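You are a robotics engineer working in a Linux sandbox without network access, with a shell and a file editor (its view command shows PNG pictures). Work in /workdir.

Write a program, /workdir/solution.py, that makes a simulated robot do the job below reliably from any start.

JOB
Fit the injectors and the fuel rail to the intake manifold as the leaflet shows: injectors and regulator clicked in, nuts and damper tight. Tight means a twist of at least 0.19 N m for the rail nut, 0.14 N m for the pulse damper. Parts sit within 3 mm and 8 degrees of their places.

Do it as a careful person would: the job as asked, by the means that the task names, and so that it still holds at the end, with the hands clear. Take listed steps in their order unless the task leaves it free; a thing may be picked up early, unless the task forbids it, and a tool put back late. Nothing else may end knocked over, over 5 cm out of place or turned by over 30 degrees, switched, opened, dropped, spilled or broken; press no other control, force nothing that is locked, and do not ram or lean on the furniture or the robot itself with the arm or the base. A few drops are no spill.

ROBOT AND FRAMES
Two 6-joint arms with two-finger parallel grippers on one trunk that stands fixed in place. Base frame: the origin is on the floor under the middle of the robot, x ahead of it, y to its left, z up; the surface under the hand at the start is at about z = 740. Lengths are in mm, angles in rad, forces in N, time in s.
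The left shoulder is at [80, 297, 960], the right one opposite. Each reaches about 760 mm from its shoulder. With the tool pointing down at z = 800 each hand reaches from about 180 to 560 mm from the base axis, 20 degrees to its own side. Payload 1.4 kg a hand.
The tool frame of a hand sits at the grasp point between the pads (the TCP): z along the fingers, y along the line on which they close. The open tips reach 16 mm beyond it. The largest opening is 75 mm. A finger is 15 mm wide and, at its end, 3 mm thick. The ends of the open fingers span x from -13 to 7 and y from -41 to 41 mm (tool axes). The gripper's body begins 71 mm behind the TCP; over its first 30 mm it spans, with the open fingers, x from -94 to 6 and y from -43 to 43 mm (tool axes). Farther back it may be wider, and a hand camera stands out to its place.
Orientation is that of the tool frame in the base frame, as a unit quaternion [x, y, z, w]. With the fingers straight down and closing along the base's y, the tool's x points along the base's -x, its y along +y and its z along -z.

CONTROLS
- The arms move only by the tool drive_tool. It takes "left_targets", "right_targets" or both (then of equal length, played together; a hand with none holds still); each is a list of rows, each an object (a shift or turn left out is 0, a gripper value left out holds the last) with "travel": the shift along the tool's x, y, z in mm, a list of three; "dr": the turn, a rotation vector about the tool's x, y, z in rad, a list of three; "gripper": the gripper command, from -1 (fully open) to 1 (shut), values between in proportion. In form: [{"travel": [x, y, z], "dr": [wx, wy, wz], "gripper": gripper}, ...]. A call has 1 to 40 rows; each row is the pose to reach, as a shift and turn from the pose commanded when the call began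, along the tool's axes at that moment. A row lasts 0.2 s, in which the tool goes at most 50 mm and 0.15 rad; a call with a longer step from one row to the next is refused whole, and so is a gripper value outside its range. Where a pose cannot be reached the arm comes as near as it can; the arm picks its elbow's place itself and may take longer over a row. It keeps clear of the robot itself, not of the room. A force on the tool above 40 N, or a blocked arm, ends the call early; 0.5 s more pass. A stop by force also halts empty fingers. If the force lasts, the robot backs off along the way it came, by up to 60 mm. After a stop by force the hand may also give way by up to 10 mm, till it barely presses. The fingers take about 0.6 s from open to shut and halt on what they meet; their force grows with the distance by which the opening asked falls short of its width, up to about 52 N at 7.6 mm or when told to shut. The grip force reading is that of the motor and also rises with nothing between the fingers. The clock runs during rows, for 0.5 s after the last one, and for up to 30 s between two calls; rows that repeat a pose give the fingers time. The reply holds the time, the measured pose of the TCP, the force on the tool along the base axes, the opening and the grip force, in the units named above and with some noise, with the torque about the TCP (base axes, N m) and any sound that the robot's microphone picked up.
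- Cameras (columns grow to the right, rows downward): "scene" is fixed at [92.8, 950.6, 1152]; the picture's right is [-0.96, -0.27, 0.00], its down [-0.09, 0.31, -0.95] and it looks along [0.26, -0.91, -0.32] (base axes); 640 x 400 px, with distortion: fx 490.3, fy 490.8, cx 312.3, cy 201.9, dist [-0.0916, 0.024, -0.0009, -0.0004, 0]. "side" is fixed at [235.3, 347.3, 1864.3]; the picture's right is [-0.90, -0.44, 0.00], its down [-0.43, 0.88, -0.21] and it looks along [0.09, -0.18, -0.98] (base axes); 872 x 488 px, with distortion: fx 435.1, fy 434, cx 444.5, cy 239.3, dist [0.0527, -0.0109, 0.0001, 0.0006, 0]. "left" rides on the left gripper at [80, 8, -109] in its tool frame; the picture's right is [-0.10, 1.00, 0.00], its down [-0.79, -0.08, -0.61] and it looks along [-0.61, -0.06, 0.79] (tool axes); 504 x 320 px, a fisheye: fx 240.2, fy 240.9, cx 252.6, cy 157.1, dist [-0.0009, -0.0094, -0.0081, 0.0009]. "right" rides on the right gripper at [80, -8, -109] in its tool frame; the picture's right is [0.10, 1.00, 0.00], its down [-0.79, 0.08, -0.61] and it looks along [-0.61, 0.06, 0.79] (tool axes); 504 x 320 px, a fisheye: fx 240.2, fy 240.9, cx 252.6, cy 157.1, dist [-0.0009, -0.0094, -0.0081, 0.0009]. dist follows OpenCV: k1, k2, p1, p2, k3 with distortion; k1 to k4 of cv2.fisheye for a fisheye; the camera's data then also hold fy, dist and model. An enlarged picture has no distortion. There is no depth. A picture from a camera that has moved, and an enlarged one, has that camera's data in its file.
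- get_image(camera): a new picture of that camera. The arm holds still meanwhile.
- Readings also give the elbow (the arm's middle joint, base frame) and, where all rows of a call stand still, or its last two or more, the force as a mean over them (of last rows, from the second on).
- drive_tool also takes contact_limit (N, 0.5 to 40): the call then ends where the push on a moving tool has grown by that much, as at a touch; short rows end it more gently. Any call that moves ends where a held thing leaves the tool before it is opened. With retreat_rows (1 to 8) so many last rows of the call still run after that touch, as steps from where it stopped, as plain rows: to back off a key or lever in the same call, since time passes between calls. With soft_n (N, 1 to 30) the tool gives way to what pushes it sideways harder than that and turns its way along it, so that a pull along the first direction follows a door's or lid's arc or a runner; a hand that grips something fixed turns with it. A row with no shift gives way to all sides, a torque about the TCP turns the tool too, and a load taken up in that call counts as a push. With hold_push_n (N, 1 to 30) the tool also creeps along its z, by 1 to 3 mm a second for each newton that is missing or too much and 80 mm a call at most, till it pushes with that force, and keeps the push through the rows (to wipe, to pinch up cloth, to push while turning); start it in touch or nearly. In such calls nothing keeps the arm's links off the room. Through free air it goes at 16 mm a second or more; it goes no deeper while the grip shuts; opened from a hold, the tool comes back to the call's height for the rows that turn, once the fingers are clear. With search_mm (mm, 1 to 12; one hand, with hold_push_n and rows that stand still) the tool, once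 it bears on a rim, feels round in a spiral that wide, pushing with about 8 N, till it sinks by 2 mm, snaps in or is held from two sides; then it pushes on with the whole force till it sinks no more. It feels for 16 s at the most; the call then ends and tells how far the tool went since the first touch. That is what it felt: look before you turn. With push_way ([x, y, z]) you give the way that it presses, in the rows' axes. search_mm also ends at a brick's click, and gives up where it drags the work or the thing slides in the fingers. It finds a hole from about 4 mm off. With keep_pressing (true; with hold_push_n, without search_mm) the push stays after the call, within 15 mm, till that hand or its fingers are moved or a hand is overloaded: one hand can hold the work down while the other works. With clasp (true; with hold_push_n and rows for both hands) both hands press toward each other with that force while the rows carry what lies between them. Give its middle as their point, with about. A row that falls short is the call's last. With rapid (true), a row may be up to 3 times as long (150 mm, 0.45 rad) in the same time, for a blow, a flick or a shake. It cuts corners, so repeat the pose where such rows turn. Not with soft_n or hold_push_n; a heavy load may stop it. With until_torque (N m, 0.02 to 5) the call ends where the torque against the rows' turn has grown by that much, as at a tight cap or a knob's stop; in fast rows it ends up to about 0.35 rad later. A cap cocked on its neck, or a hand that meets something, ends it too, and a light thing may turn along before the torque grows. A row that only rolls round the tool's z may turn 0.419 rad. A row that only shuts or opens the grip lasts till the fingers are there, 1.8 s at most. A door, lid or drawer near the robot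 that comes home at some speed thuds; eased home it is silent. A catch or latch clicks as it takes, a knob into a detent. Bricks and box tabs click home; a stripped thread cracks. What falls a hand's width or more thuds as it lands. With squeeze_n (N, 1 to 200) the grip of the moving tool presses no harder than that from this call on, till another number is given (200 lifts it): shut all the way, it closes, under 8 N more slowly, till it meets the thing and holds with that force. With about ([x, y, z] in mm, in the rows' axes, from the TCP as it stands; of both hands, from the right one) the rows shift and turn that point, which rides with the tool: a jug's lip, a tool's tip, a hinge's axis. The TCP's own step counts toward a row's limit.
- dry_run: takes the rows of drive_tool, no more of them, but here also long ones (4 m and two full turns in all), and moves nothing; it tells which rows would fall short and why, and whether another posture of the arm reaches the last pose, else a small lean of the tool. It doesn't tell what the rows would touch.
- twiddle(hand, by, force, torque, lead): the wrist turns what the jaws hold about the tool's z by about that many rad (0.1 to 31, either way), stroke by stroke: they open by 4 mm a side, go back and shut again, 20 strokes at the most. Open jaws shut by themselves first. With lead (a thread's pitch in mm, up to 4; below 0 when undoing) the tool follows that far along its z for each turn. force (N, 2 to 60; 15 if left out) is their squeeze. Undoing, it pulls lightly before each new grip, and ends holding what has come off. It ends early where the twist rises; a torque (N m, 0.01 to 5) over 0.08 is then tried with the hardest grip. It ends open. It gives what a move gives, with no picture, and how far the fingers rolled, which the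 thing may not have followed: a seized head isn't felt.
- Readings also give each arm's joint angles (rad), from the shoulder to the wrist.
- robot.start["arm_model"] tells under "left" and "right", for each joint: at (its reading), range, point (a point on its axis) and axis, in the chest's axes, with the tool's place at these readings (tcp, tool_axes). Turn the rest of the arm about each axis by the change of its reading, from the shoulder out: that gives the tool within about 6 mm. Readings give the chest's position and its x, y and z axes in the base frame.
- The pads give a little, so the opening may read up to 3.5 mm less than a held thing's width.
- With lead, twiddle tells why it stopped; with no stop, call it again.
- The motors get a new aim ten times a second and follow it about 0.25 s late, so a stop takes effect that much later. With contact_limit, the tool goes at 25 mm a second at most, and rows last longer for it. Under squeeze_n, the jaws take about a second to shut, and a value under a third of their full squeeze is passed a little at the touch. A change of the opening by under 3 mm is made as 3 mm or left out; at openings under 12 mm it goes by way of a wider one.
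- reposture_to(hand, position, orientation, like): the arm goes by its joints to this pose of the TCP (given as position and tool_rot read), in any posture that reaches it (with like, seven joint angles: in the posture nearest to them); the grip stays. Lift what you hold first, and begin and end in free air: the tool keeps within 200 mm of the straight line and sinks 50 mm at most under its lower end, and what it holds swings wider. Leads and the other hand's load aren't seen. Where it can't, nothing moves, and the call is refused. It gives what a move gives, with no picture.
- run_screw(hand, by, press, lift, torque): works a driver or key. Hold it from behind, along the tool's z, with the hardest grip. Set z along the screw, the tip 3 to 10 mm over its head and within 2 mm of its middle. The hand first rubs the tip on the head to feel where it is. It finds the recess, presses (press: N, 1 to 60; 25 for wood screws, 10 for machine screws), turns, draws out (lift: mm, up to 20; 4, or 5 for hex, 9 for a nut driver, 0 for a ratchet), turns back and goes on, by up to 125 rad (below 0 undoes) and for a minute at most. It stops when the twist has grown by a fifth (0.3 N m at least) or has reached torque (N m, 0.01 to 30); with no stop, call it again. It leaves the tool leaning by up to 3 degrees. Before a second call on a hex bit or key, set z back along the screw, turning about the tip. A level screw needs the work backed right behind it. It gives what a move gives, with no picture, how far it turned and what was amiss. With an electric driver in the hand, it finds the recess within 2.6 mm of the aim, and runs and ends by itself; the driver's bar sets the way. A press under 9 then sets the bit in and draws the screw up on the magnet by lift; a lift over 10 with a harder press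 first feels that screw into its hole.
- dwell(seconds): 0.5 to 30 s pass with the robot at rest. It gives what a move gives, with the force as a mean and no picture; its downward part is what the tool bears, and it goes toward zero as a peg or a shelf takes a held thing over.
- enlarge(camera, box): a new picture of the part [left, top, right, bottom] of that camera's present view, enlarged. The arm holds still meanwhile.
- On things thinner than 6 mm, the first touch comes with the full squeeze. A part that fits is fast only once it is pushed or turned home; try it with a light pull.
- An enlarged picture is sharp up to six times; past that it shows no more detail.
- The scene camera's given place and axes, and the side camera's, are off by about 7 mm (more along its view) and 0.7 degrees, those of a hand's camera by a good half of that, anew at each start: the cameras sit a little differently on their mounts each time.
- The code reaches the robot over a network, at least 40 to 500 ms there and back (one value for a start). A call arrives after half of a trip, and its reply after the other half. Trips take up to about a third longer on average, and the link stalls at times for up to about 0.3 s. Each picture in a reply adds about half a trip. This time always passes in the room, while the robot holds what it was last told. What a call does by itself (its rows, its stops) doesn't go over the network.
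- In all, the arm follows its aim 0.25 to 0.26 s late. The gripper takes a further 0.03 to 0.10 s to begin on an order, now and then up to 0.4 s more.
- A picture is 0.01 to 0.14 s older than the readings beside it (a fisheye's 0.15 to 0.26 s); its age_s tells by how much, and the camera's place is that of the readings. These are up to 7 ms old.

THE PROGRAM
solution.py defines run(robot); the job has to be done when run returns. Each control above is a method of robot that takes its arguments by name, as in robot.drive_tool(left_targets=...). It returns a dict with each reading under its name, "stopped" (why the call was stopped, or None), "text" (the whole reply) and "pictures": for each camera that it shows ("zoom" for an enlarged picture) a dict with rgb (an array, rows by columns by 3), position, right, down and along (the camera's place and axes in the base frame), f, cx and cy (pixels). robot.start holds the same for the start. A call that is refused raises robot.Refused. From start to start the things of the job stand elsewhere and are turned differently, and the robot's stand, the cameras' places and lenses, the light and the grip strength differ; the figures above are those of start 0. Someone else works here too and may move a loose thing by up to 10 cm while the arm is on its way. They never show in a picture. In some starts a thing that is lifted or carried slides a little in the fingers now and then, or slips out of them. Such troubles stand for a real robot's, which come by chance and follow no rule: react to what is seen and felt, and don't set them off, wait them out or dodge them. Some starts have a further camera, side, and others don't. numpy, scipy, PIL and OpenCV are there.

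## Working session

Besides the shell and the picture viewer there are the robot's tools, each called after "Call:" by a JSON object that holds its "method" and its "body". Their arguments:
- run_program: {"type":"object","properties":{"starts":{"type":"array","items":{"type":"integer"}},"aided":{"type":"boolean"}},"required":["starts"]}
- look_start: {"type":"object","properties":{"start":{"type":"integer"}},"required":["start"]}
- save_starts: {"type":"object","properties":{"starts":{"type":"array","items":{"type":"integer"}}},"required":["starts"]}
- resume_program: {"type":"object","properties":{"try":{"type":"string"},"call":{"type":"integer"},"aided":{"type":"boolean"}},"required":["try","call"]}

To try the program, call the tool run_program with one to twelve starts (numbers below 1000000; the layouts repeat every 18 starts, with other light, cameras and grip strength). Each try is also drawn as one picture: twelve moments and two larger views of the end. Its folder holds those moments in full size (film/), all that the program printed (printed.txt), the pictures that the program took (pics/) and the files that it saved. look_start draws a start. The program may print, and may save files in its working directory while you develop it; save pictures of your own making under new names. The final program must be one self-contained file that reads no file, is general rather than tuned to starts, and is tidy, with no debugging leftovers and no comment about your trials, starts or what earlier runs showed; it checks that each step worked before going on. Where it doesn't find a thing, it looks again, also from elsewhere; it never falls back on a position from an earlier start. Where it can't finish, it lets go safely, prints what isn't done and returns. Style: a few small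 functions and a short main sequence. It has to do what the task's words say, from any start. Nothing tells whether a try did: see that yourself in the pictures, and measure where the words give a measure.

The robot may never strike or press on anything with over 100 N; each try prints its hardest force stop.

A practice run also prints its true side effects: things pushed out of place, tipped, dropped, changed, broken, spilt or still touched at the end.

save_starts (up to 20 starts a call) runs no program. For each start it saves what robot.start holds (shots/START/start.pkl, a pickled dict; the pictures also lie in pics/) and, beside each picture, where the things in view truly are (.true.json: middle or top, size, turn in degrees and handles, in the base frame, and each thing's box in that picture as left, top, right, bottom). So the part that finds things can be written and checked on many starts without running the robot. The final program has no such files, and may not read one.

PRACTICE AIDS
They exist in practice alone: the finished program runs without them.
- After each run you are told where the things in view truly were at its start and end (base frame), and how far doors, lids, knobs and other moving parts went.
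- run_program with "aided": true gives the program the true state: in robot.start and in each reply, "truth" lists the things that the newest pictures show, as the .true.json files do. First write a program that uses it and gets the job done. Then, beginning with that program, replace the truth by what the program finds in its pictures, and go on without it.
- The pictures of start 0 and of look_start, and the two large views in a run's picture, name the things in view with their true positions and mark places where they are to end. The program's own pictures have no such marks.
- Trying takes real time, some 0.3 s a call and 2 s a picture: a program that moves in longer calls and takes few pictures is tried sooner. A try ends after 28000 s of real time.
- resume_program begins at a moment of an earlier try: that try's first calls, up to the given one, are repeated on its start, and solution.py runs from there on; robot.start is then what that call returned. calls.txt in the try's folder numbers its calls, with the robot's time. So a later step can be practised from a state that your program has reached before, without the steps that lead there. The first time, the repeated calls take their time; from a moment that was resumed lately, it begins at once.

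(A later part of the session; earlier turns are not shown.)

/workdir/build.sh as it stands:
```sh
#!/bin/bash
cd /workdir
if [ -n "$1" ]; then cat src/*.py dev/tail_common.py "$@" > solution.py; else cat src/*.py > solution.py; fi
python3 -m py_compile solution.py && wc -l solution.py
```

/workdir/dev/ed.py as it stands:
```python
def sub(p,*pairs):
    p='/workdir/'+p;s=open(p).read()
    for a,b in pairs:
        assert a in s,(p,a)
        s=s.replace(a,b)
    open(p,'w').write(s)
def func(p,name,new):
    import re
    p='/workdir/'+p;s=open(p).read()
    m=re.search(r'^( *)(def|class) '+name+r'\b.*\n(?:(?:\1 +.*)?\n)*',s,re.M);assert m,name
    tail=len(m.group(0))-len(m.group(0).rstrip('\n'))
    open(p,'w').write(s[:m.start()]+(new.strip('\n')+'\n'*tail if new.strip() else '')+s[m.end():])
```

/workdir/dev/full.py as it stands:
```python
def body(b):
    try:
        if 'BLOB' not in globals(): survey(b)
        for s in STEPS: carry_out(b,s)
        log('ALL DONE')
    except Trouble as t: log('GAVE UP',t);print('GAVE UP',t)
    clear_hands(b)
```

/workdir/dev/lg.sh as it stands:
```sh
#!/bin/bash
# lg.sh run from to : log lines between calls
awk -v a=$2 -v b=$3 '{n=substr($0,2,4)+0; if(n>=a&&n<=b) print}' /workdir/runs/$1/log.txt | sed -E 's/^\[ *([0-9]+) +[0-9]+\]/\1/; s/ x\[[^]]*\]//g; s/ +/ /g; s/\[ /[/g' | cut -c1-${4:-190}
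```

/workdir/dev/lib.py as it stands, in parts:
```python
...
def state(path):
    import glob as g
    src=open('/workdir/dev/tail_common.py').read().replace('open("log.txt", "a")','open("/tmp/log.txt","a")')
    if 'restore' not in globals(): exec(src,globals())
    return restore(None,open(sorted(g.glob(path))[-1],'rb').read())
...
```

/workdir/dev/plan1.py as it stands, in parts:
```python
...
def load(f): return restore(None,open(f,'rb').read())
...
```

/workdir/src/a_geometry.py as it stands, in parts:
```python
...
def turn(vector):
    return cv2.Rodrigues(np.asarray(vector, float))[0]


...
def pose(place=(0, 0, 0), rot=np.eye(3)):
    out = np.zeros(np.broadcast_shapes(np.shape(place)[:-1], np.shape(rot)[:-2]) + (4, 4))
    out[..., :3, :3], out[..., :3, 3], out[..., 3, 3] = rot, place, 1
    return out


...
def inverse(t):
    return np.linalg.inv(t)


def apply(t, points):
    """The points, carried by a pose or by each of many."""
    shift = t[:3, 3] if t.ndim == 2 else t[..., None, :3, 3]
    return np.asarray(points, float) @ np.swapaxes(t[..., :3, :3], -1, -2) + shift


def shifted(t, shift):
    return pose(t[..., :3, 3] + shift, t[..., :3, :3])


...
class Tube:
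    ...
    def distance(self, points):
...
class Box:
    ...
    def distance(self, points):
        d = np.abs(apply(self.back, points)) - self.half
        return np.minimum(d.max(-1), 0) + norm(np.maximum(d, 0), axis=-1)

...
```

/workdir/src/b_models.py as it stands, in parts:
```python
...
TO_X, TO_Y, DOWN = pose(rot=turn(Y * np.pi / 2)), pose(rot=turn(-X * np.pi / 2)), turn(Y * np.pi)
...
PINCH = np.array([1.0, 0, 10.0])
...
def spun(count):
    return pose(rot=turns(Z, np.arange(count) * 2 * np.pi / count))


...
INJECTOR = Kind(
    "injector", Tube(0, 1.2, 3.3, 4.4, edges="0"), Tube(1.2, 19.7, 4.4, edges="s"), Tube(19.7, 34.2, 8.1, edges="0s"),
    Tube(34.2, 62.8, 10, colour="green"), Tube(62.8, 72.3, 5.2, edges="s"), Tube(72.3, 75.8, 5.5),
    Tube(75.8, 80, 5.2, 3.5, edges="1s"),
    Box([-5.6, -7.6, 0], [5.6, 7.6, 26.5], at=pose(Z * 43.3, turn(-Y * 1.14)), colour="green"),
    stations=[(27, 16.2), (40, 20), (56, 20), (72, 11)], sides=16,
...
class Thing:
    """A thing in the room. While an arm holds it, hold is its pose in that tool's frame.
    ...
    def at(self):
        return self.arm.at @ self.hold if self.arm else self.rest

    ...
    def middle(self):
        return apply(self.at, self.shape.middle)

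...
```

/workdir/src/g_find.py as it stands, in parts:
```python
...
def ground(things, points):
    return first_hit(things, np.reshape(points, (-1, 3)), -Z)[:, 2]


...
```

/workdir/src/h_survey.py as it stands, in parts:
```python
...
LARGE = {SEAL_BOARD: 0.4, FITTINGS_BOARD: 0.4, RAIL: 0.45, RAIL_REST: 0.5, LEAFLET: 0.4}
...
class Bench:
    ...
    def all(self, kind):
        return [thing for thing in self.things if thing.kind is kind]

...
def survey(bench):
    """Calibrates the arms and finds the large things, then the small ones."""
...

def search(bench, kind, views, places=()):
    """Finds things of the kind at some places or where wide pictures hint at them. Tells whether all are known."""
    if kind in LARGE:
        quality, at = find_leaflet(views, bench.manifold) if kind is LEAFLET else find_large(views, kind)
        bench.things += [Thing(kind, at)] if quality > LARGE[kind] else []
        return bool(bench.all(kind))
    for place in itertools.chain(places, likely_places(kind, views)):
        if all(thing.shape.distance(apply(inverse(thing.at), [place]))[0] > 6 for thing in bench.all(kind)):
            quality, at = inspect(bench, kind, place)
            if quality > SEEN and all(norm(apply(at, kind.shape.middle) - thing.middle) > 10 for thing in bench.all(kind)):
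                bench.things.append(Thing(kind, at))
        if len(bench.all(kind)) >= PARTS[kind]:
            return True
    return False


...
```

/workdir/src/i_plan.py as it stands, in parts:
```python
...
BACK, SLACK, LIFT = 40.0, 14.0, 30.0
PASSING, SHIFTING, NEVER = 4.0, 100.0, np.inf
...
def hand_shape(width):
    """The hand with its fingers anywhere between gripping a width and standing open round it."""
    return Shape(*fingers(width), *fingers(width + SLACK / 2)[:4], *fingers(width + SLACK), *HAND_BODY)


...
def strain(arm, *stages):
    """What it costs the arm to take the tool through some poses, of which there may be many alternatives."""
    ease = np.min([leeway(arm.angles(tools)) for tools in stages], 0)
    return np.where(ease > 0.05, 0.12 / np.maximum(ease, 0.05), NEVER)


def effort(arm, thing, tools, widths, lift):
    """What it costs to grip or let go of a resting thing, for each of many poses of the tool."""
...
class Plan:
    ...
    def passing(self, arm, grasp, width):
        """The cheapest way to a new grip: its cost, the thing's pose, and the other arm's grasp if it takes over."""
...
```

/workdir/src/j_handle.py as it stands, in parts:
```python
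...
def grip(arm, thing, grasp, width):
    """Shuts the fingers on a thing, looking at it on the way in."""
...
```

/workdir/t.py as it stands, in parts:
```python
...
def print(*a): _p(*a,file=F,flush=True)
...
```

View /workdir/runs/035_start1/pics/000_side.png

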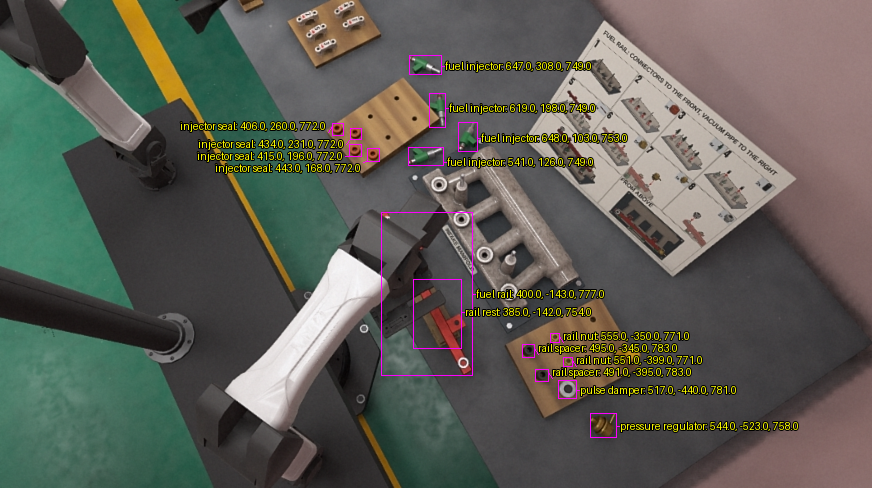

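```bash
cd /workdir; python3 - <<'EOF'
import json,glob
for x in sorted(glob.glob('shots/1/pics/*.true.json')):
    d=json.load(open(x));print(x,type(d),len(d))
d=json.load(open('shots/1/pics/000_side.true.json'))
for t in (d if isinstance(d,list) else d['things']): print({k:v for k,v in t.items() if k!='box'})
EOF
cat dev/run_survey.py; ls runs/011_start9/st | tail -3
```

```text
shots/1/pics/000_left.true.json <class 'dict'> 2
shots/1/pics/000_right.true.json <class 'dict'> 2
shots/1/pics/000_scene.true.json <class 'dict'> 2
shots/1/pics/000_side.true.json <class 'dict'> 2
{'name': 'injector seal', 'centre': [406.0, 260.0, 772.0], 'size': [22.0, 22.0, 13.0], 'yaw': -82.0, 'tilt': 0, 'foot_top_z': [766.0, 779.0]}
{'name': 'injector seal', 'centre': [434.0, 231.0, 772.0], 'size': [22.0, 22.0, 13.0], 'yaw': -82.0, 'tilt': 0, 'foot_top_z': [766.0, 779.0]}
{'name': 'injector seal', 'centre': [415.0, 196.0, 772.0], 'size': [22.0, 22.0, 13.0], 'yaw': -82.0, 'tilt': 0, 'foot_top_z': [766.0, 779.0]}
{'name': 'injector seal', 'centre': [443.0, 168.0, 772.0], 'size': [22.0, 22.0, 13.0], 'yaw': -82.0, 'tilt': 0, 'foot_top_z': [766.0, 779.0]}
{'name': 'rail spacer', 'centre': [495.0, -345.0, 783.0], 'size': [19.0, 19.0, 34.0], 'yaw': -95.0, 'tilt': 0, 'foot_top_z': [766.0, 800.0]}
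{'name': 'rail spacer', 'centre': [491.0, -395.0, 783.0], 'size': [19.0, 19.0, 34.0], 'yaw': -95.0, 'tilt': 0, 'foot_top_z': [766.0, 800.0]}
{'name': 'fuel rail', 'centre': [400.0, -143.0, 777.0], 'size': [360.0, 49.0, 47.0], 'yaw': -93.0, 'tilt': 0, 'foot_top_z': [754.0, 801.0]}
{'name': 'fuel injector', 'centre': [647.0, 308.0, 749.0], 'size': [20.0, 37.0, 80.0], 'yaw': -150.0, 'tilt': 90, 'foot_top_z': [738.0, 761.0]}
{'name': 'fuel injector', 'centre': [648.0, 103.0, 753.0], 'size': [20.0, 37.0, 80.0], 'yaw': 64.0, 'tilt': 80, 'foot_top_z': [734.0, 772.0]}
{'name': 'fuel injector', 'centre': [541.0, 126.0, 749.0], 'size': [20.0, 37.0, 80.0], 'yaw': -96.0, 'tilt': 90, 'foot_top_z': [738.0, 761.0]}
{'name': 'fuel injector', 'centre': [619.0, 198.0, 749.0], 'size': [20.0, 37.0, 80.0], 'yaw': 154.0, 'tilt': 90, 'foot_top_z': [738.0, 761.0]}
{'name': 'rail nut', 'centre': [555.0, -350.0, 771.0], 'size': [17.0, 17.0, 10.0], 'yaw': -95.0, 'tilt': 0, 'foot_top_z': [766.0, 776.0]}
{'name': 'rail nut', 'centre': [551.0, -399.0, 771.0], 'size': [17.0, 17.0, 10.0], 'yaw': -95.0, 'tilt': 0, 'foot_top_z': [766.0, 776.0]}
{'name': 'pressure regulator', 'centre': [544.0, -523.0, 758.0], 'size': [50.0, 35.0, 43.0], 'yaw': 27.0, 'tilt': 104, 'foot_top_z': [735.0, 780.0]}
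{'name': 'pulse damper', 'centre': [517.0, -440.0, 781.0], 'size': [32.0, 31.0, 30.0], 'yaw': -95.0, 'tilt': 0, 'foot_top_z': [766.0, 796.0]}
{'name': 'rail rest', 'centre': [385.0, -142.0, 754.0], 'size': [220.0, 48.0, 28.0], 'yaw': -93.0, 'tilt': 0, 'foot_top_z': [740.0, 768.0]}
def run(robot):
    things=[];arms=[Arm(robot,s,things) for s in('left','right')]
    arms[0].other,arms[1].other=arms[1],arms[0]
    man=Thing(MANIFOLD,pose([480,-10,TABLE]));things.append(man)
    things.append(Thing(Kind('all',Box([200,-600,0],[900,900,140])),pose([0,0,TABLE])))
    rec=[]
    def keep(v,tag): 
        rec.append(dict(tag=tag,side=v.arm.side,rgb=cv2.imencode('.png',v.rgb)[1],d={k:x for k,x in v.__dict__.items() if k not in('rgb','smooth','arm','hand')},gap=v.arm.gap,mount=v.arm.mount,other=v.arm.other.at))
    try:
        for a in arms: park(a)
        for a in arms:
            log('mount',fit_mount(a))
        for n,a in enumerate(arms):
            move(a,pose([370,110*a.sign,1040],turn(-Z*.35*a.sign)@DOWN@turn(-Y*.15)));a.rest()
            v=a.picture();keep(v,'first');box=things.pop()
            sure,cam,doubt=first_sight(a,v,man,130 if n==0 else 70)
            log('first',sure,difference(v.at,cam)*DEG)
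            if n==0:
                p=man.middle;off=p-apply(v.at@inverse(cam),p);off[2]=0
                man.rest=shifted(man.rest,-off);cam=shifted(cam,-off);log('man',man.rest[:3,3]);a.doubt[:2,:2]+=np.eye(2)*30**2
            else: a.doubt[:2,:2]+=np.eye(2)*10**2
            a.learn(cam,doubt)
            tried=[v.at[:3,3]]
            for slope in (.8,1.3,.6):
                things.append(box);p=apply(man.at,[20,60*a.sign,40]);move(a,vantage(a,p,300,slope,tried,box));things.pop()
                b=a.at;sure,vs=locate(a,p,260);log('loc',a.side,sure,difference(b,a.at)*DEG,a.q);tried.append(vs[0].at[:3,3])
                for v in vs: keep(v,'cal')
            if n==0:
                off=np.r_[a.error[:2],0];man.rest=shifted(man.rest,-off);a.error[:2]=0;a.set_read(a.read);log('man',man.rest[:3,3],truth(robot.start,'intake manifold'))
                for r in rec[1:]: r['d']['at']=shifted(r['d']['at'],-off)
            things.append(box)
            for x,y in ((340,120),(340,380),(540,430),(720,400),(620,200)):
                p=np.array([x,y*a.sign,750.]);t=vantage(a,p,350,1.3,(),box)
                if t is None: log('no vantage',p);continue
                move(a,t);a.rest();v=a.picture();keep(v,'wide');log('wide',p,v.at[:3,3],a.q)
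                r=robot.get_image(camera='scene') if 0 else None
                for th in TR:
                    c=np.array(th['centre'])
                    if max(th['size'])<100 and norm((c-p)[:2])<150 and all(norm(c-d)>45 for d in done) : keep(a.picture(c,150),'zoom');done.append(c)
            park(a);log(a.error.reshape(4,6))
    except Exception: log(traceback.format_exc());print(traceback.format_exc())
    pickle.dump((rec,man.rest,TR),open('rec.pkl','wb'))
_run=run
def run(robot):
    global TR,done
    TR=robot.start.get('truth') or [];done=[]
    _run(robot)
0154_survey.pkl
```

```bash
cd /workdir; cat > /tmp/e.py <<'EOF'
import sys;sys.path.insert(0,'dev')
from ed import *
func('src/i_plan.py','grasps','''
def grasps(kind, shallow=False):
    """The tool's poses, in a thing's frame, in which the fingers can grip it, and the widths that they grip.

    Shallow grasps come in finer steps, and their fingertips reach only just past the thing's spine.
    """
    tilts = np.arange(-20, 21, 2 - shallow) * 0.15 if kind.sides > 1 or shallow else np.arange(-1, 10) * 0.15
    sides, tools, widths = spun(48 if shallow and kind.sides > 4 else kind.sides), [], []
    for (height, width), side, tilt in itertools.product(kind.stations, sides, tilts):
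        out = shallow * np.sign(tilt) * (5.5 * abs(np.sin(tilt)) + 6 * abs(np.cos(tilt)) - 3.5)
        tool = kind.spine @ side @ pose([-out, 0, height], DOWN @ turn(-Y * tilt)) @ pose(-PINCH)
        if hand_shape(width).distance(apply(inverse(tool), kind.skin), 1).min() > -0.4:
            tools.append(tool)
            widths.append(width)
    return np.array(tools), np.array(widths, float)
''')
func('src/i_plan.py','pick','''
    def pick(self, thing, shallow=False):
        """The cheapest way to take up a thing, if only to shift it: its cost, the arm, the grasp and its width."""
        (tools, widths), options, best = grasps(self.kind, shallow), [], (NEVER, None, None, None)
        for arm in self.bench.arms:
            cost = effort(arm, thing, thing.at @ self.kind.twins[:, None] @ tools, widths, LIFT) + 10 * shallow
            options += [(cost[twin, i], SHIFTING if shallow else min(self.finish[arm][i], SHIFTING), arm, twin, i)
                        for i, twin in enumerate(cost.argmin(0)) if cost[twin, i] < NEVER]
        least = PASSING + min(value.min() for value in self.value.values())
        options.sort(key=lambda option: option[0] + min(option[1], least))
        for count, (cost, onward, arm, twin, i) in enumerate(options):
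            if least < min(onward, best[0] - cost) and count < (12 if best[0] < SHIFTING else 40):
                onward = min(onward, self.passing(arm, tools[i], widths[i])[0])
            if cost + onward < best[0]:
                best = cost + onward, arm, self.kind.twins[twin] @ tools[i], widths[i]
        return best if options or shallow else self.pick(thing, True)
''')
sub('src/h_survey.py',
('''        bench.things += [Thing(kind, at)] if quality > LARGE[kind] else []''','''        bench.things += [grounded(bench, kind, at)] if quality > LARGE[kind] else []'''),
('''                bench.things.append(Thing(kind, at))''','''                bench.things.append(grounded(bench, kind, at))'''),
('''def search(bench, kind, views, places=()):''','''def grounded(bench, kind, at):
    """A thing that has been seen at a pose, raised a little if that has it sunk into the ground."""
    points = apply(at, kind.skin)
    return Thing(kind, shifted(at, Z * np.clip(ground(bench.things, points).min() - points[:, 2].min(), 0, 5)))


def search(bench, kind, views, places=()):'''))
EOF
python3 /tmp/e.py; cat > /tmp/a.py <<'EOF'
import sys,time;sys.path.insert(0,'dev')
from lib import *
import lib
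for run in ('032_start1','011_start2'):
  b=state(f'runs/{run}/st/*survey.pkl')
  old=b.things[1:];del b.things[1:]
  for t in old: b.things.append(grounded(b,t.kind,t.at))
  for sh in (False,True):
    t0=time.time();tools,w=grasps(INJECTOR,sh);print(len(tools),time.time()-t0)
    for t in b.all(INJECTOR):
      for arm in b.arms:
        T=t.at@tools
        s=strain(arm,T,T@pose(-Z*BACK),shifted(T,Z*LIFT))
        c=effort(arm,t,T,w,LIFT)
        if (s<NEVER).any() or arm.side=='left': print(t.middle.round(),t.at[:3,2].round(2),arm.side,(s<NEVER).sum(),(c<NEVER).sum(),c.min().round(1))
EOF
OMP_NUM_THREADS=1 python3 /tmp/a.py
```

```text
537 0.48313188552856445
[661. 105. 753.] [-0.8  -0.57  0.18] left 91 2 2.0
[661. 105. 753.] [-0.8  -0.57  0.18] right 71 0 inf
[661. 311. 750.] [-0.5   0.87  0.01] left 55 0 inf
[553. 128. 749.] [-0.99  0.11 -0.  ] left 32 4 1.6
[553. 128. 749.] [-0.99  0.11 -0.  ] right 79 1 5.4
[636. 202. 749.] [0.45 0.89 0.01] left 48 0 inf
[636. 202. 749.] [0.45 0.89 0.01] right 6 0 inf
3549 2.6817383766174316
[661. 105. 753.] [-0.8  -0.57  0.18] left 652 35 1.2
[661. 105. 753.] [-0.8  -0.57  0.18] right 431 0 inf
[661. 311. 750.] [-0.5   0.87  0.01] left 305 45 1.5
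[553. 128. 749.] [-0.99  0.11 -0.  ] left 270 66 1.0
[553. 128. 749.] [-0.99  0.11 -0.  ] right 535 23 1.6
[636. 202. 749.] [0.45 0.89 0.01] left 292 16 1.8
[636. 202. 749.] [0.45 0.89 0.01] right 35 0 inf
537 1.0728836059570312e-05
[535. 236. 755.] [-0.97  0.03 -0.23] left 22 3 1.7
[535. 236. 755.] [-0.97  0.03 -0.23] right 38 0 inf
[805. 450. 754.] [-0.93 -0.38 -0.  ] left 29 0 inf
[671. 484. 753.] [ 0.97 -0.25 -0.01] left 72 3 1.7
[431. 427. 750.] [-0.13 -0.99  0.  ] left 50 13 1.0
3549 5.9604644775390625e-06
[535. 236. 755.] [-0.97  0.03 -0.23] left 201 45 1.2
[535. 236. 755.] [-0.97  0.03 -0.23] right 298 1 5.2
[805. 450. 754.] [-0.93 -0.38 -0.  ] left 177 0 inf
[671. 484. 753.] [ 0.97 -0.25 -0.01] left 422 35 1.4
[431. 427. 750.] [-0.13 -0.99  0.  ] left 442 159 0.8
```

```bash
cd /workdir; ./build.sh dev/trace.py dev/full.py
```

```text
2176 solution.py
```

Call:
{"method": "run_program", "body": {"starts": [0,1,3,4,5,6,7,8,9,10,11,14], "aided": true}}

```text
start 0: the program ran to its end; ended at 3235 s after 1543 calls; force stops 0; side effects: none; picture: runs/036_start0/film.png
truly, at the start (base frame, mm): injector seal middle [427.0, 391.0, 772.0], turned -90.0 degrees; injector seal middle [452.0, 359.0, 772.0], turned -90.0 degrees; injector seal middle [428.0, 327.0, 772.0], turned -90.0 degrees; injector seal middle [452.0, 295.0, 772.0], turned -90.0 degrees; rail spacer middle [319.0, -248.0, 783.0], turned -103.0 degrees; rail spacer middle [308.0, -297.0, 783.0], turned -103.0 degrees; fuel rail middle [314.0, 38.0, 777.0], turned -90.0 degrees; fuel injector middle [364.0, 306.0, 749.0], turned -13.0 degrees; fuel injector middle [533.0, 253.0, 749.0], turned -42.0 degrees; fuel injector middle [297.0, 401.0, 749.0], turned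 -86.0 degrees; fuel injector middle [378.0, 73.0, 753.0], turned -173.0 degrees; rail nut middle [377.0, -261.0, 771.0], turned -103.0 degrees; rail nut middle [366.0, -310.0, 771.0], turned -103.0 degrees; pressure regulator middle [573.0, -301.0, 758.0], turned 25.0 degrees; pulse damper middle [328.0, -346.0, 781.0], turned -103.0 degrees; yellow nut driver middle [441.0, -365.0, 808.0], turned -103.0 degrees
truly, at the end (base frame, mm): injector seal middle [425.0, 44.0, 789.0], turned -156.0 degrees; injector seal middle [425.0, -132.0, 789.0], turned -59.0 degrees; injector seal middle [425.0, -44.0, 789.0], turned 47.0 degrees; injector seal middle [425.0, 132.0, 789.0], turned 73.0 degrees; rail spacer middle [452.0, -89.0, 855.0], turned -67.0 degrees; rail spacer middle [451.0, 88.0, 855.0], turned 18.0 degrees; fuel rail middle [440.0, 0.0, 867.0], turned -90.0 degrees; fuel injector middle [416.0, -132.0, 816.0], turned -89.0 degrees; fuel injector middle [416.0, 44.0, 816.0], turned -90.0 degrees; fuel injector middle [416.0, -44.0, 816.0], turned -89.0 degrees; fuel injector middle [416.0, 132.0, 816.0], turned -90.0 degrees; rail nut middle [451.0, -88.0, 883.0], turned -115.0 degrees; rail nut middle [451.0, 88.0, 883.0], turned 21.0 degrees; pressure regulator middle [425.0, -167.0, 902.0], turned -89.0 degrees; pulse damper middle [426.0, 160.0, 896.0], turned 64.0 degrees; yellow nut driver middle [441.0, -365.0, 808.0], turned -103.0 degrees
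Trouble: the left arm was stopped on its way.
Trouble: the nut is not where it was.
Trouble: the nut is not where it was.

start 1: the program ran to its end; ended at 3683 s after 1959 calls; force stops 0; side effects: none; picture: runs/036_start1/film.png
truly, at the start (base frame, mm): injector seal middle [406.0, 260.0, 772.0], turned -82.0 degrees; injector seal middle [434.0, 231.0, 772.0], turned -82.0 degrees; injector seal middle [415.0, 196.0, 772.0], turned -82.0 degrees; injector seal middle [443.0, 168.0, 772.0], turned -82.0 degrees; rail spacer middle [495.0, -345.0, 783.0], turned -95.0 degrees; rail spacer middle [491.0, -395.0, 783.0], turned -95.0 degrees; fuel rail middle [400.0, -143.0, 777.0], turned -93.0 degrees; fuel injector middle [647.0, 308.0, 749.0], turned -150.0 degrees; fuel injector middle [648.0, 103.0, 753.0], turned 64.0 degrees; fuel injector middle [541.0, 126.0, 749.0], turned -96.0 degrees; fuel injector middle [619.0, 198.0, 749.0], turned 154.0 degrees; rail nut middle [555.0, -350.0, 771.0], turned -95.0 degrees; rail nut middle [551.0, -399.0, 771.0], turned -95.0 degrees; pressure regulator middle [544.0, -523.0, 758.0], turned 27.0 degrees; pulse damper middle [517.0, -440.0, 781.0], turned -95.0 degrees; rail rest middle [385.0, -142.0, 754.0], turned -93.0 degrees
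truly, at the end (base frame, mm): injector seal middle [525.0, -144.0, 789.0], turned -176.0 degrees; injector seal middle [525.0, -56.0, 789.0], turned -143.0 degrees; injector seal middle [525.0, 32.0, 789.0], turned -64.0 degrees; injector seal middle [525.0, -232.0, 789.0], turned -98.0 degrees; rail spacer middle [551.0, -188.0, 855.0], turned -82.0 degrees; rail spacer middle [552.0, -12.0, 855.0], turned -34.0 degrees; fuel rail middle [540.0, -100.0, 867.0], turned -90.0 degrees; fuel injector middle [516.0, -56.0, 816.0], turned -91.0 degrees; fuel injector middle [516.0, 32.0, 816.0], turned -87.0 degrees; fuel injector middle [516.0, -232.0, 816.0], turned -91.0 degrees; fuel injector middle [516.0, -143.0, 816.0], turned -92.0 degrees; rail nut middle [551.0, -188.0, 883.0], turned -67.0 degrees; rail nut middle [551.0, -12.0, 883.0], turned -54.0 degrees; pressure regulator middle [523.0, -267.0, 902.0], turned -105.0 degrees; pulse damper middle [526.0, 60.0, 896.0], turned -24.0 degrees; number three inlet cap middle [483.0, 460.0, 762.0], turned -90.0 degrees
Trouble: the left arm was stopped on its way.

start 3: the simulator could not run this start; take another

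start 4: the simulator could not run this start; take another

start 5: the simulator could not run this start; take another

start 6: the program ran to its end; ended at 3546 s after 1764 calls; force stops 0; side effects: none; picture: runs/036_start6/film.png
truly, at the start (base frame, mm): injector seal middle [390.0, 298.0, 772.0], turned -90.0 degrees; injector seal middle [414.0, 266.0, 772.0], turned -90.0 degrees; injector seal middle [390.0, 234.0, 772.0], turned -90.0 degrees; injector seal middle [414.0, 202.0, 772.0], turned -90.0 degrees; rail spacer middle [500.0, -377.0, 783.0], turned -67.0 degrees; rail spacer middle [520.0, -423.0, 783.0], turned -67.0 degrees; fuel rail middle [330.0, -15.0, 777.0], turned -89.0 degrees; fuel injector middle [470.0, 150.0, 753.0], turned 95.0 degrees; fuel injector middle [358.0, 396.0, 749.0], turned 44.0 degrees; fuel injector middle [606.0, 299.0, 749.0], turned -130.0 degrees; fuel injector middle [468.0, 374.0, 749.0], turned -117.0 degrees; rail nut middle [555.0, -353.0, 771.0], turned -67.0 degrees; rail nut middle [575.0, -399.0, 771.0], turned -67.0 degrees; pressure regulator middle [301.0, -367.0, 758.0], turned 151.0 degrees; pulse damper middle [564.0, -450.0, 781.0], turned -67.0 degrees; rail rest middle [316.0, -15.0, 754.0], turned -89.0 degrees
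truly, at the end (base frame, mm): injector seal middle [475.0, -182.0, 789.0], turned -66.0 degrees; injector seal middle [475.0, -94.0, 789.0], turned -78.0 degrees; injector seal middle [475.0, 82.0, 789.0], turned 73.0 degrees; injector seal middle [475.0, -6.0, 789.0], turned -139.0 degrees; rail spacer middle [502.0, -138.0, 855.0], turned -22.0 degrees; rail spacer middle [502.0, 38.0, 855.0], turned -22.0 degrees; fuel rail middle [490.0, -51.0, 867.0], turned -90.0 degrees; fuel injector middle [466.0, -94.0, 816.0], turned -90.0 degrees; fuel injector middle [466.0, -6.0, 816.0], turned -90.0 degrees; fuel injector middle [466.0, 82.0, 816.0], turned -90.0 degrees; fuel injector middle [466.0, -182.0, 816.0], turned -89.0 degrees; rail nut middle [501.0, -138.0, 883.0], turned -5.0 degrees; rail nut middle [501.0, 38.0, 883.0], turned -54.0 degrees; pressure regulator middle [475.0, -218.0, 902.0], turned -88.0 degrees; pulse damper middle [476.0, 109.0, 896.0], turned 7.0 degrees; number three inlet cap middle [433.0, 510.0, 762.0], turned -90.0 degrees
Trouble: the injector does not click in.
Trouble: the right hand did not get the injector.
Trouble: the injector does not click in.
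Trouble: the injector does not click in.
Trouble: the injector does not click in.

start 7: the program ran to its end; ended at 3133 s after 1738 calls; force stops 0; side effects: none; picture: runs/036_start7/film.png
truly, at the start (base frame, mm): injector seal middle [390.0, 398.0, 772.0], turned -90.0 degrees; injector seal middle [414.0, 366.0, 772.0], turned -90.0 degrees; injector seal middle [390.0, 334.0, 772.0], turned -90.0 degrees; injector seal middle [414.0, 302.0, 772.0], turned -90.0 degrees; rail spacer middle [368.0, -203.0, 783.0], turned -93.0 degrees; rail spacer middle [365.0, -253.0, 783.0], turned -93.0 degrees; fuel rail middle [388.0, 76.0, 777.0], turned -99.0 degrees; fuel injector middle [644.0, 369.0, 749.0], turned 126.0 degrees; fuel injector middle [636.0, 483.0, 749.0], turned -46.0 degrees; fuel injector middle [675.0, 302.0, 749.0], turned -8.0 degrees; fuel injector middle [303.0, 406.0, 749.0], turned 105.0 degrees; rail nut middle [428.0, -206.0, 771.0], turned -93.0 degrees; rail nut middle [425.0, -256.0, 771.0], turned -93.0 degrees; pressure regulator middle [444.0, -377.0, 758.0], turned -4.0 degrees; pulse damper middle [392.0, -297.0, 781.0], turned -93.0 degrees; yellow nut driver middle [508.0, -298.0, 808.0], turned -93.0 degrees
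truly, at the end (base frame, mm): injector seal middle [475.0, -82.0, 789.0], turned -54.0 degrees; injector seal middle [475.0, 6.0, 789.0], turned 44.0 degrees; injector seal middle [475.0, 182.0, 789.0], turned -99.0 degrees; injector seal middle [475.0, 94.0, 789.0], turned 164.0 degrees; rail spacer middle [502.0, -38.0, 855.0], turned -138.0 degrees; rail spacer middle [502.0, 138.0, 855.0], turned -48.0 degrees; fuel rail middle [490.0, 50.0, 867.0], turned -90.0 degrees; fuel injector middle [466.0, -82.0, 816.0], turned -89.0 degrees; fuel injector middle [466.0, 94.0, 816.0], turned -91.0 degrees; fuel injector middle [466.0, 6.0, 816.0], turned -90.0 degrees; fuel injector middle [466.0, 182.0, 816.0], turned -91.0 degrees; rail nut middle [501.0, -38.0, 883.0], turned -112.0 degrees; rail nut middle [501.0, 138.0, 883.0], turned -39.0 degrees; pressure regulator middle [475.0, -117.0, 902.0], turned -88.0 degrees; pulse damper middle [544.0, 129.0, 761.0], turned -8.0 degrees; yellow nut driver middle [508.0, -298.0, 808.0], turned -93.0 degrees
Trouble: the damper is not where it was.
 in call
    r = getattr(self.robot, name)(**k)
    return self._answer()
           ~~~~~~~~~~~~^^
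Refused: row 1 steps farther than a row can; nothing moved

start 8: the simulator could not run this start; take another

start 9: the program ran to its end; ended at 3758 s after 2132 calls; force stops 1, the hardest at 87 N; side effects: none; picture: runs/036_start9/film.png
truly, at the start (base frame, mm): injector seal middle [503.0, 348.0, 772.0], turned -101.0 degrees; injector seal middle [520.0, 312.0, 772.0], turned -101.0 degrees; injector seal middle [491.0, 285.0, 772.0], turned -101.0 degrees; injector seal middle [508.0, 249.0, 772.0], turned -101.0 degrees; rail spacer middle [402.0, -336.0, 783.0], turned -109.0 degrees; rail spacer middle [385.0, -384.0, 783.0], turned -109.0 degrees; fuel rail middle [356.0, -8.0, 763.0], turned 81.0 degrees; fuel injector middle [383.0, 202.0, 749.0], turned -158.0 degrees; fuel injector middle [511.0, -37.0, 777.0], turned -89.0 degrees; fuel injector middle [576.0, 137.0, 755.0], turned 48.0 degrees; fuel injector middle [393.0, 345.0, 749.0], turned -158.0 degrees; rail nut middle [458.0, -356.0, 771.0], turned -109.0 degrees; rail nut middle [442.0, -403.0, 771.0], turned -109.0 degrees; pressure regulator middle [639.0, -349.0, 758.0], turned -7.0 degrees; pulse damper middle [400.0, -434.0, 781.0], turned -109.0 degrees; rail rest middle [334.0, 31.0, 754.0], turned -97.0 degrees
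truly, at the end (base frame, mm): injector seal middle [463.0, 57.0, 787.0], turned 153.0 degrees; injector seal middle [475.0, -94.0, 789.0], turned -136.0 degrees; injector seal middle [475.0, -182.0, 789.0], turned -99.0 degrees; injector seal middle [475.0, -6.0, 789.0], turned -146.0 degrees; rail spacer middle [501.0, -138.0, 855.0], turned -141.0 degrees; rail spacer middle [502.0, 38.0, 855.0], turned -3.0 degrees; fuel rail middle [490.0, -50.0, 867.0], turned -90.0 degrees; fuel injector middle [466.0, -94.0, 817.0], turned -89.0 degrees; fuel injector middle [466.0, 82.0, 816.0], turned -89.0 degrees; fuel injector middle [466.0, -6.0, 816.0], turned -90.0 degrees; fuel injector middle [466.0, -182.0, 816.0], turned -89.0 degrees; rail nut middle [501.0, -138.0, 883.0], turned -126.0 degrees; rail nut middle [501.0, 38.0, 883.0], turned -111.0 degrees; pressure regulator middle [475.0, -217.0, 902.0], turned -87.0 degrees; pulse damper middle [476.0, 110.0, 896.0], turned -60.0 degrees; yellow nut driver middle [511.0, -466.0, 808.0], turned -109.0 degrees
Trouble: the right arm was stopped on its way.
Trouble: the injector is not where it was.

start 10: the simulator could not run this start; take another

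start 11: the program ran to its end; ended at 1716 s after 952 calls; force stops 0; side effects: none; picture: runs/036_start11/film.png
truly, at the start (base frame, mm): injector seal middle [407.0, 454.0, 772.0], turned -80.0 degrees; injector seal middle [436.0, 426.0, 772.0], turned -80.0 degrees; injector seal middle [417.0, 391.0, 772.0], turned -80.0 degrees; injector seal middle [446.0, 363.0, 772.0], turned -80.0 degrees; rail spacer middle [435.0, -149.0, 783.0], turned -100.0 degrees; rail spacer middle [426.0, -199.0, 783.0], turned -100.0 degrees; fuel rail middle [315.0, 68.0, 777.0], turned -81.0 degrees; fuel injector middle [279.0, 322.0, 749.0], turned 11.0 degrees; fuel injector middle [295.0, 507.0, 749.0], turned 14.0 degrees; fuel injector middle [415.0, 551.0, 749.0], turned 88.0 degrees; fuel injector middle [659.0, 480.0, 749.0], turned 111.0 degrees; rail nut middle [494.0, -159.0, 771.0], turned -100.0 degrees; rail nut middle [485.0, -209.0, 771.0], turned -100.0 degrees; pressure regulator middle [642.0, -197.0, 758.0], turned 19.0 degrees; pulse damper middle [449.0, -246.0, 781.0], turned -100.0 degrees; yellow nut driver middle [563.0, -259.0, 808.0], turned -100.0 degrees
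truly, at the end (base frame, mm): injector seal middle [425.0, -32.0, 789.0], turned -165.0 degrees; injector seal middle [425.0, 232.0, 789.0], turned -113.0 degrees; injector seal middle [426.0, 144.0, 789.0], turned -147.0 degrees; injector seal middle [445.0, 77.0, 783.0], turned -164.0 degrees; rail spacer middle [435.0, -149.0, 783.0], turned -100.0 degrees; rail spacer middle [426.0, -199.0, 783.0], turned -100.0 degrees; fuel rail middle [315.0, 68.0, 777.0], turned -81.0 degrees; fuel injector middle [416.0, 56.0, 816.0], turned -89.0 degrees; fuel injector middle [416.0, -32.0, 816.0], turned -90.0 degrees; fuel injector middle [415.0, 551.0, 749.0], turned 88.0 degrees; fuel injector middle [659.0, 480.0, 749.0], turned 111.0 degrees; rail nut middle [494.0, -159.0, 771.0], turned -100.0 degrees; rail nut middle [485.0, -209.0, 771.0], turned -100.0 degrees; pressure regulator middle [642.0, -197.0, 758.0], turned 19.0 degrees; pulse damper middle [449.0, -246.0, 781.0], turned -100.0 degrees; rail rest middle [292.0, 70.0, 754.0], turned -76.0 degrees
Trouble: the injector does not go into its seat.
Trouble: the right arm was stopped on its way.
 in call
    r = getattr(self.robot, name)(**k)
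    return self._answer()
           ~~~~~~~~~~~~^^
Refused: row 1 steps farther than a row can; nothing moved

start 14: the simulator could not run this start; take another
```

```bash
cd /workdir; ls runs | tail -14; for k in 0 1 6 7 9 11; do echo "== $k"; dev/lg.sh 036_start$k 0 9999 200 | grep -E "SURVEY|TROUBLE|LOOK_FOR|PUT_AWAY|SET_DOWN|PRESS_FLAT|!!|FORCE|ALL DONE|GAVE|seated False" | grep -v "heard: snap'\]" | cut -c1-200; done
```

```text
034_start3
035_start1
036_start0
036_start1
036_start10
036_start11
036_start14
036_start3
036_start4
036_start5
036_start6
036_start7
036_start8
036_start9
== 0
135 SURVEY {} [411.96 4.14 740. ]
611 FORCE l F [-0.8 7.4 20.1] gap 30.5 [-57.3 90.4 12.6]
612 FORCE l F [-1.9 9.8 24.4] gap 30.5 [-57.6 90.1 12.1]
612 TROUBLE the left arm was stopped on its way <follow <follow_ <settle <slide <grip <pick_up <fetch <fit_part <carry_out
634 FORCE r F [0.8 2.8 12.7] gap 29.7 [-57.8 83.8 10.1]
1004 TROUBLE the nut is not where it was <look <grip <pick_up <fetch <fit_part <carry_out
1008 LOOK_FOR nut [366.09 -259.16 771.08]
1126 !! drive_tool stopped in row 25 (right hand): the torque grew by the amount asked; the commanded pose is now the measured one {} ['stopped in row 25 (right hand): the torque grew by the amount as
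1163 TROUBLE the nut is not where it was <look <grip <pick_up <fetch <fit_part <carry_out
1167 LOOK_FOR nut [354.14 -307.92 771.64]
1299 !! drive_tool stopped in row 26 (left hand): the torque grew by the amount asked; the commanded pose is now the measured one {} ['stopped in row 26 (left hand): the torque grew by the amount aske
1520 !! drive_tool stopped in row 21 (left hand): the torque grew by the amount asked; the commanded pose is now the measured one {} ['stopped in row 21 (left hand): the torque grew by the amount aske
1541 ALL DONE
== 1
149 SURVEY {'injector': 3, 'rail rest': 0} [536.36 -98. 740. ]
301 seated False 1 true [525.0, -232.0, 791.0] -97.0 9
301 PRESS_FLAT right
571 FORCE l F [-11.4 -0.2 11.9] gap 30.8 [134.8 402.3 14.3]
572 FORCE l F [-9.6 -1.2 16.8] gap 30.8 [134.9 404.4 13.9]
573 FORCE l F [-10.1 -0.4 20. ] gap 30.8 [134.7 402.5 13.4]
574 FORCE l F [-16.8 -0.8 20.6] gap 30.8 [135.1 404. 12.8]
574 TROUBLE the left arm was stopped on its way <follow <follow_ <settle <slide <grip <pick_up <fetch <fit_part <carry_out
589 FORCE l F [-5.1 3. 12.1] gap 25.0 [90.8 192.4 18.8]
590 FORCE l F [-9.7 3.1 12.5] gap 25.0 [90.8 192.3 18.5]
591 FORCE l F [-7.7 2.6 11.9] gap 25.0 [90.8 193. 18.4]
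767 LOOK_FOR injector None
806 FORCE l F [-0.7 3.7 12.7] gap 24.8 [117.8 322.1 10.6]
1347 !! drive_tool stopped in row 19 (right hand): the torque grew by the amount asked; the commanded pose is now the measured one {} ['stopped in row 19 (right hand): the torque grew by the amount as
1635 !! drive_tool stopped in row 3 (right hand): the torque grew by the amount asked; the commanded pose is now the measured one {} ['stopped in row 3 (right hand): the torque grew by the amount aske
1928 !! drive_tool stopped in row 11 (left hand): the torque grew by the amount asked; the commanded pose is now the measured one {} ['stopped in row 11 (left hand): the torque grew by the amount aske
1942 !! drive_tool stopped in row 2 (left hand): the torque grew by the amount asked; the commanded pose is now the measured one {} ['stopped in row 2 (left hand): the torque grew by the amount asked;
1957 ALL DONE
== 6
127 SURVEY {} [476.07 -50.78 740. ]
302 seated False 2 true [475.0, -6.0, 791.0] -140.0 9
302 PRESS_FLAT left
585 TROUBLE the injector does not click in <fit_part <carry_out
590 !! drive_tool None {} ['heard: pop']
756 TROUBLE the right hand did not get the injector <grip <hand_over <fetch <fit_part <carry_out
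808 TROUBLE the injector does not click in <fit_part <carry_out
851 TROUBLE the injector does not click in <fit_part <carry_out
906 TROUBLE the injector does not click in <fit_part <carry_out
1321 !! drive_tool stopped in row 28 (right hand): the torque grew by the amount asked; the commanded pose is now the measured one {} ['stopped in row 28 (right hand): the torque grew by the amount as
1508 !! drive_tool stopped in row 20 (left hand): the torque grew by the amount asked; the commanded pose is now the measured one {} ['stopped in row 20 (left hand): the torque grew by the amount aske
1739 !! drive_tool stopped in row 23 (left hand): the torque grew by the amount asked; the commanded pose is now the measured one {} ['stopped in row 23 (left hand): the torque grew by the amount aske
1762 ALL DONE
== 7
133 SURVEY {} [475.07 46.5 740. ]
291 seated False 2 true [475.0, 94.0, 791.0] 164.0 9
291 PRESS_FLAT left
1215 !! drive_tool stopped in row 19 (right hand): the torque grew by the amount asked; the commanded pose is now the measured one {} ['stopped in row 19 (right hand): the torque grew by the amount as
1402 !! drive_tool stopped in row 35 (left hand): the torque grew by the amount asked; the commanded pose is now the measured one {} ['stopped in row 35 (left hand): the torque grew by the amount aske
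1416 !! drive_tool stopped in row 2 (left hand): the torque grew by the amount asked; the commanded pose is now the measured one {} ['stopped in row 2 (left hand): the torque grew by the amount asked;
1618 !! drive_tool None {} ['heard: thud']
1625 TROUBLE the damper is not where it was <screw_down <fit_part <carry_out
1629 LOOK_FOR damper [475.92 207.79 899.07]
1738 FORCE r F [2. 13.3 -7.1] gap 48.3 [72.6 -517.9 317.1]
== 9
137 SURVEY {} [475.84 -54.72 740. ]
376 seated False 2 true [475.0, -94.0, 791.0] -134.0 10
376 PRESS_FLAT left
780 !! drive_tool None {} ['heard: pop']
780 FORCE r F [-33.8 -15.6 13.5] gap 30.8 [21. 24.2 47.2]
780 TROUBLE the right arm was stopped on its way <follow <follow_ <slide <grip <pick_up <fetch <fit_part <carry_out
783 !! drive_tool stopped in row 1 (right hand): the force on the tool passed its limit at 87 N (the readings are from after the stop); the commanded pose is now the measured one {} ['stops so far: 1,
788 TROUBLE the injector is not where it was <look <grip <pick_up <fetch <fit_part <carry_out
792 LOOK_FOR injector [510.77 -33.13 772.85]
1175 !! drive_tool None {} ['heard: snap', 'stops so far: 1, the hardest at 87 N']
1688 !! drive_tool stopped in row 29 (right hand): the torque grew by the amount asked; the commanded pose is now the measured one {} ['stops so far: 1, the hardest at 87 N', 'stopped in row 29 (right
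1863 !! drive_tool stopped in row 20 (left hand): the torque grew by the amount asked; the commanded pose is now the measured one {} ['stops so far: 1, the hardest at 87 N', 'stopped in row 20 (left h
1996 !! drive_tool None {} ['heard: snap', 'stops so far: 1, the hardest at 87 N']
2109 !! drive_tool stopped in row 22 (left hand): the torque grew by the amount asked; the commanded pose is now the measured one {} ['stops so far: 1, the hardest at 87 N', 'stopped in row 22 (left h
2130 ALL DONE
== 11
131 SURVEY {} [415.95 96.55 740. ]
729 TROUBLE the injector does not go into its seat <enter <fit_part <carry_out
755 FORCE r F [-2. 3.4 13.9] gap 9.9 load [2.1 -43.6 62. ] z[-0.02 -0. 1. ]
756 FORCE r F [-5.5 -2.6 15.7] gap 9.9 load [2.4 -43.7 61. ] z[-0.02 0. 1. ]
757 FORCE r F [-6. -1.9 18.2] gap 9.9 load [3.2 -44. 60.4] z[-0.01 0. 1. ]
758 FORCE r F [-3.9 -2.3 18.7] gap 9.9 load [3.2 -43.7 60. ] z[-0.01 0. 1. ]
759 FORCE r F [-3.4 -1. 17.5] gap 9.9 load [2.3 -43.7 59.7] z[-0.01 0. 1. ]
766 FORCE r F [-3. -2. 20.] gap 9.9 load [2.8 -42.5 61.1] z[-0.02 -0.01 1. ]
767 FORCE r F [-3.6 -0.3 21.4] gap 9.9 load [3.3 -42.9 60.7] z[-0.02 -0. 1. ]
768 FORCE r F [-3.8 -1.2 22.4] gap 9.9 load [2.4 -44.2 59.2] z[-0.01 -0. 1. ]
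769 FORCE r F [-1.6 -2.1 21.7] gap 9.9 load [2.3 -44.1 59. ] z[-0.01 0. 1. ]
770 FORCE r F [-1.6 0.2 21.7] gap 9.9 load [2. -44.3 59. ] z[-0.01 -0. 1. ]
777 FORCE r F [-1.3 -2. 22.4] gap 9.9 load [3.2 -41.1 61. ] z[-0.01 -0.01 1. ]
778 FORCE r F [0.5 0.9 24. ] gap 9.9 load [3.4 -41.6 60.5] z[-0.01 -0.01 1. ]
778 TROUBLE the right arm was stopped on its way <follow <follow_ <settle <slide <line_up <enter <fit_part <carry_out
886 FORCE r F [-8.9 -9.1 5.3] gap 9.9 load [0.2 -48.2 61.3] z[-0. 0.02 1. ]
```

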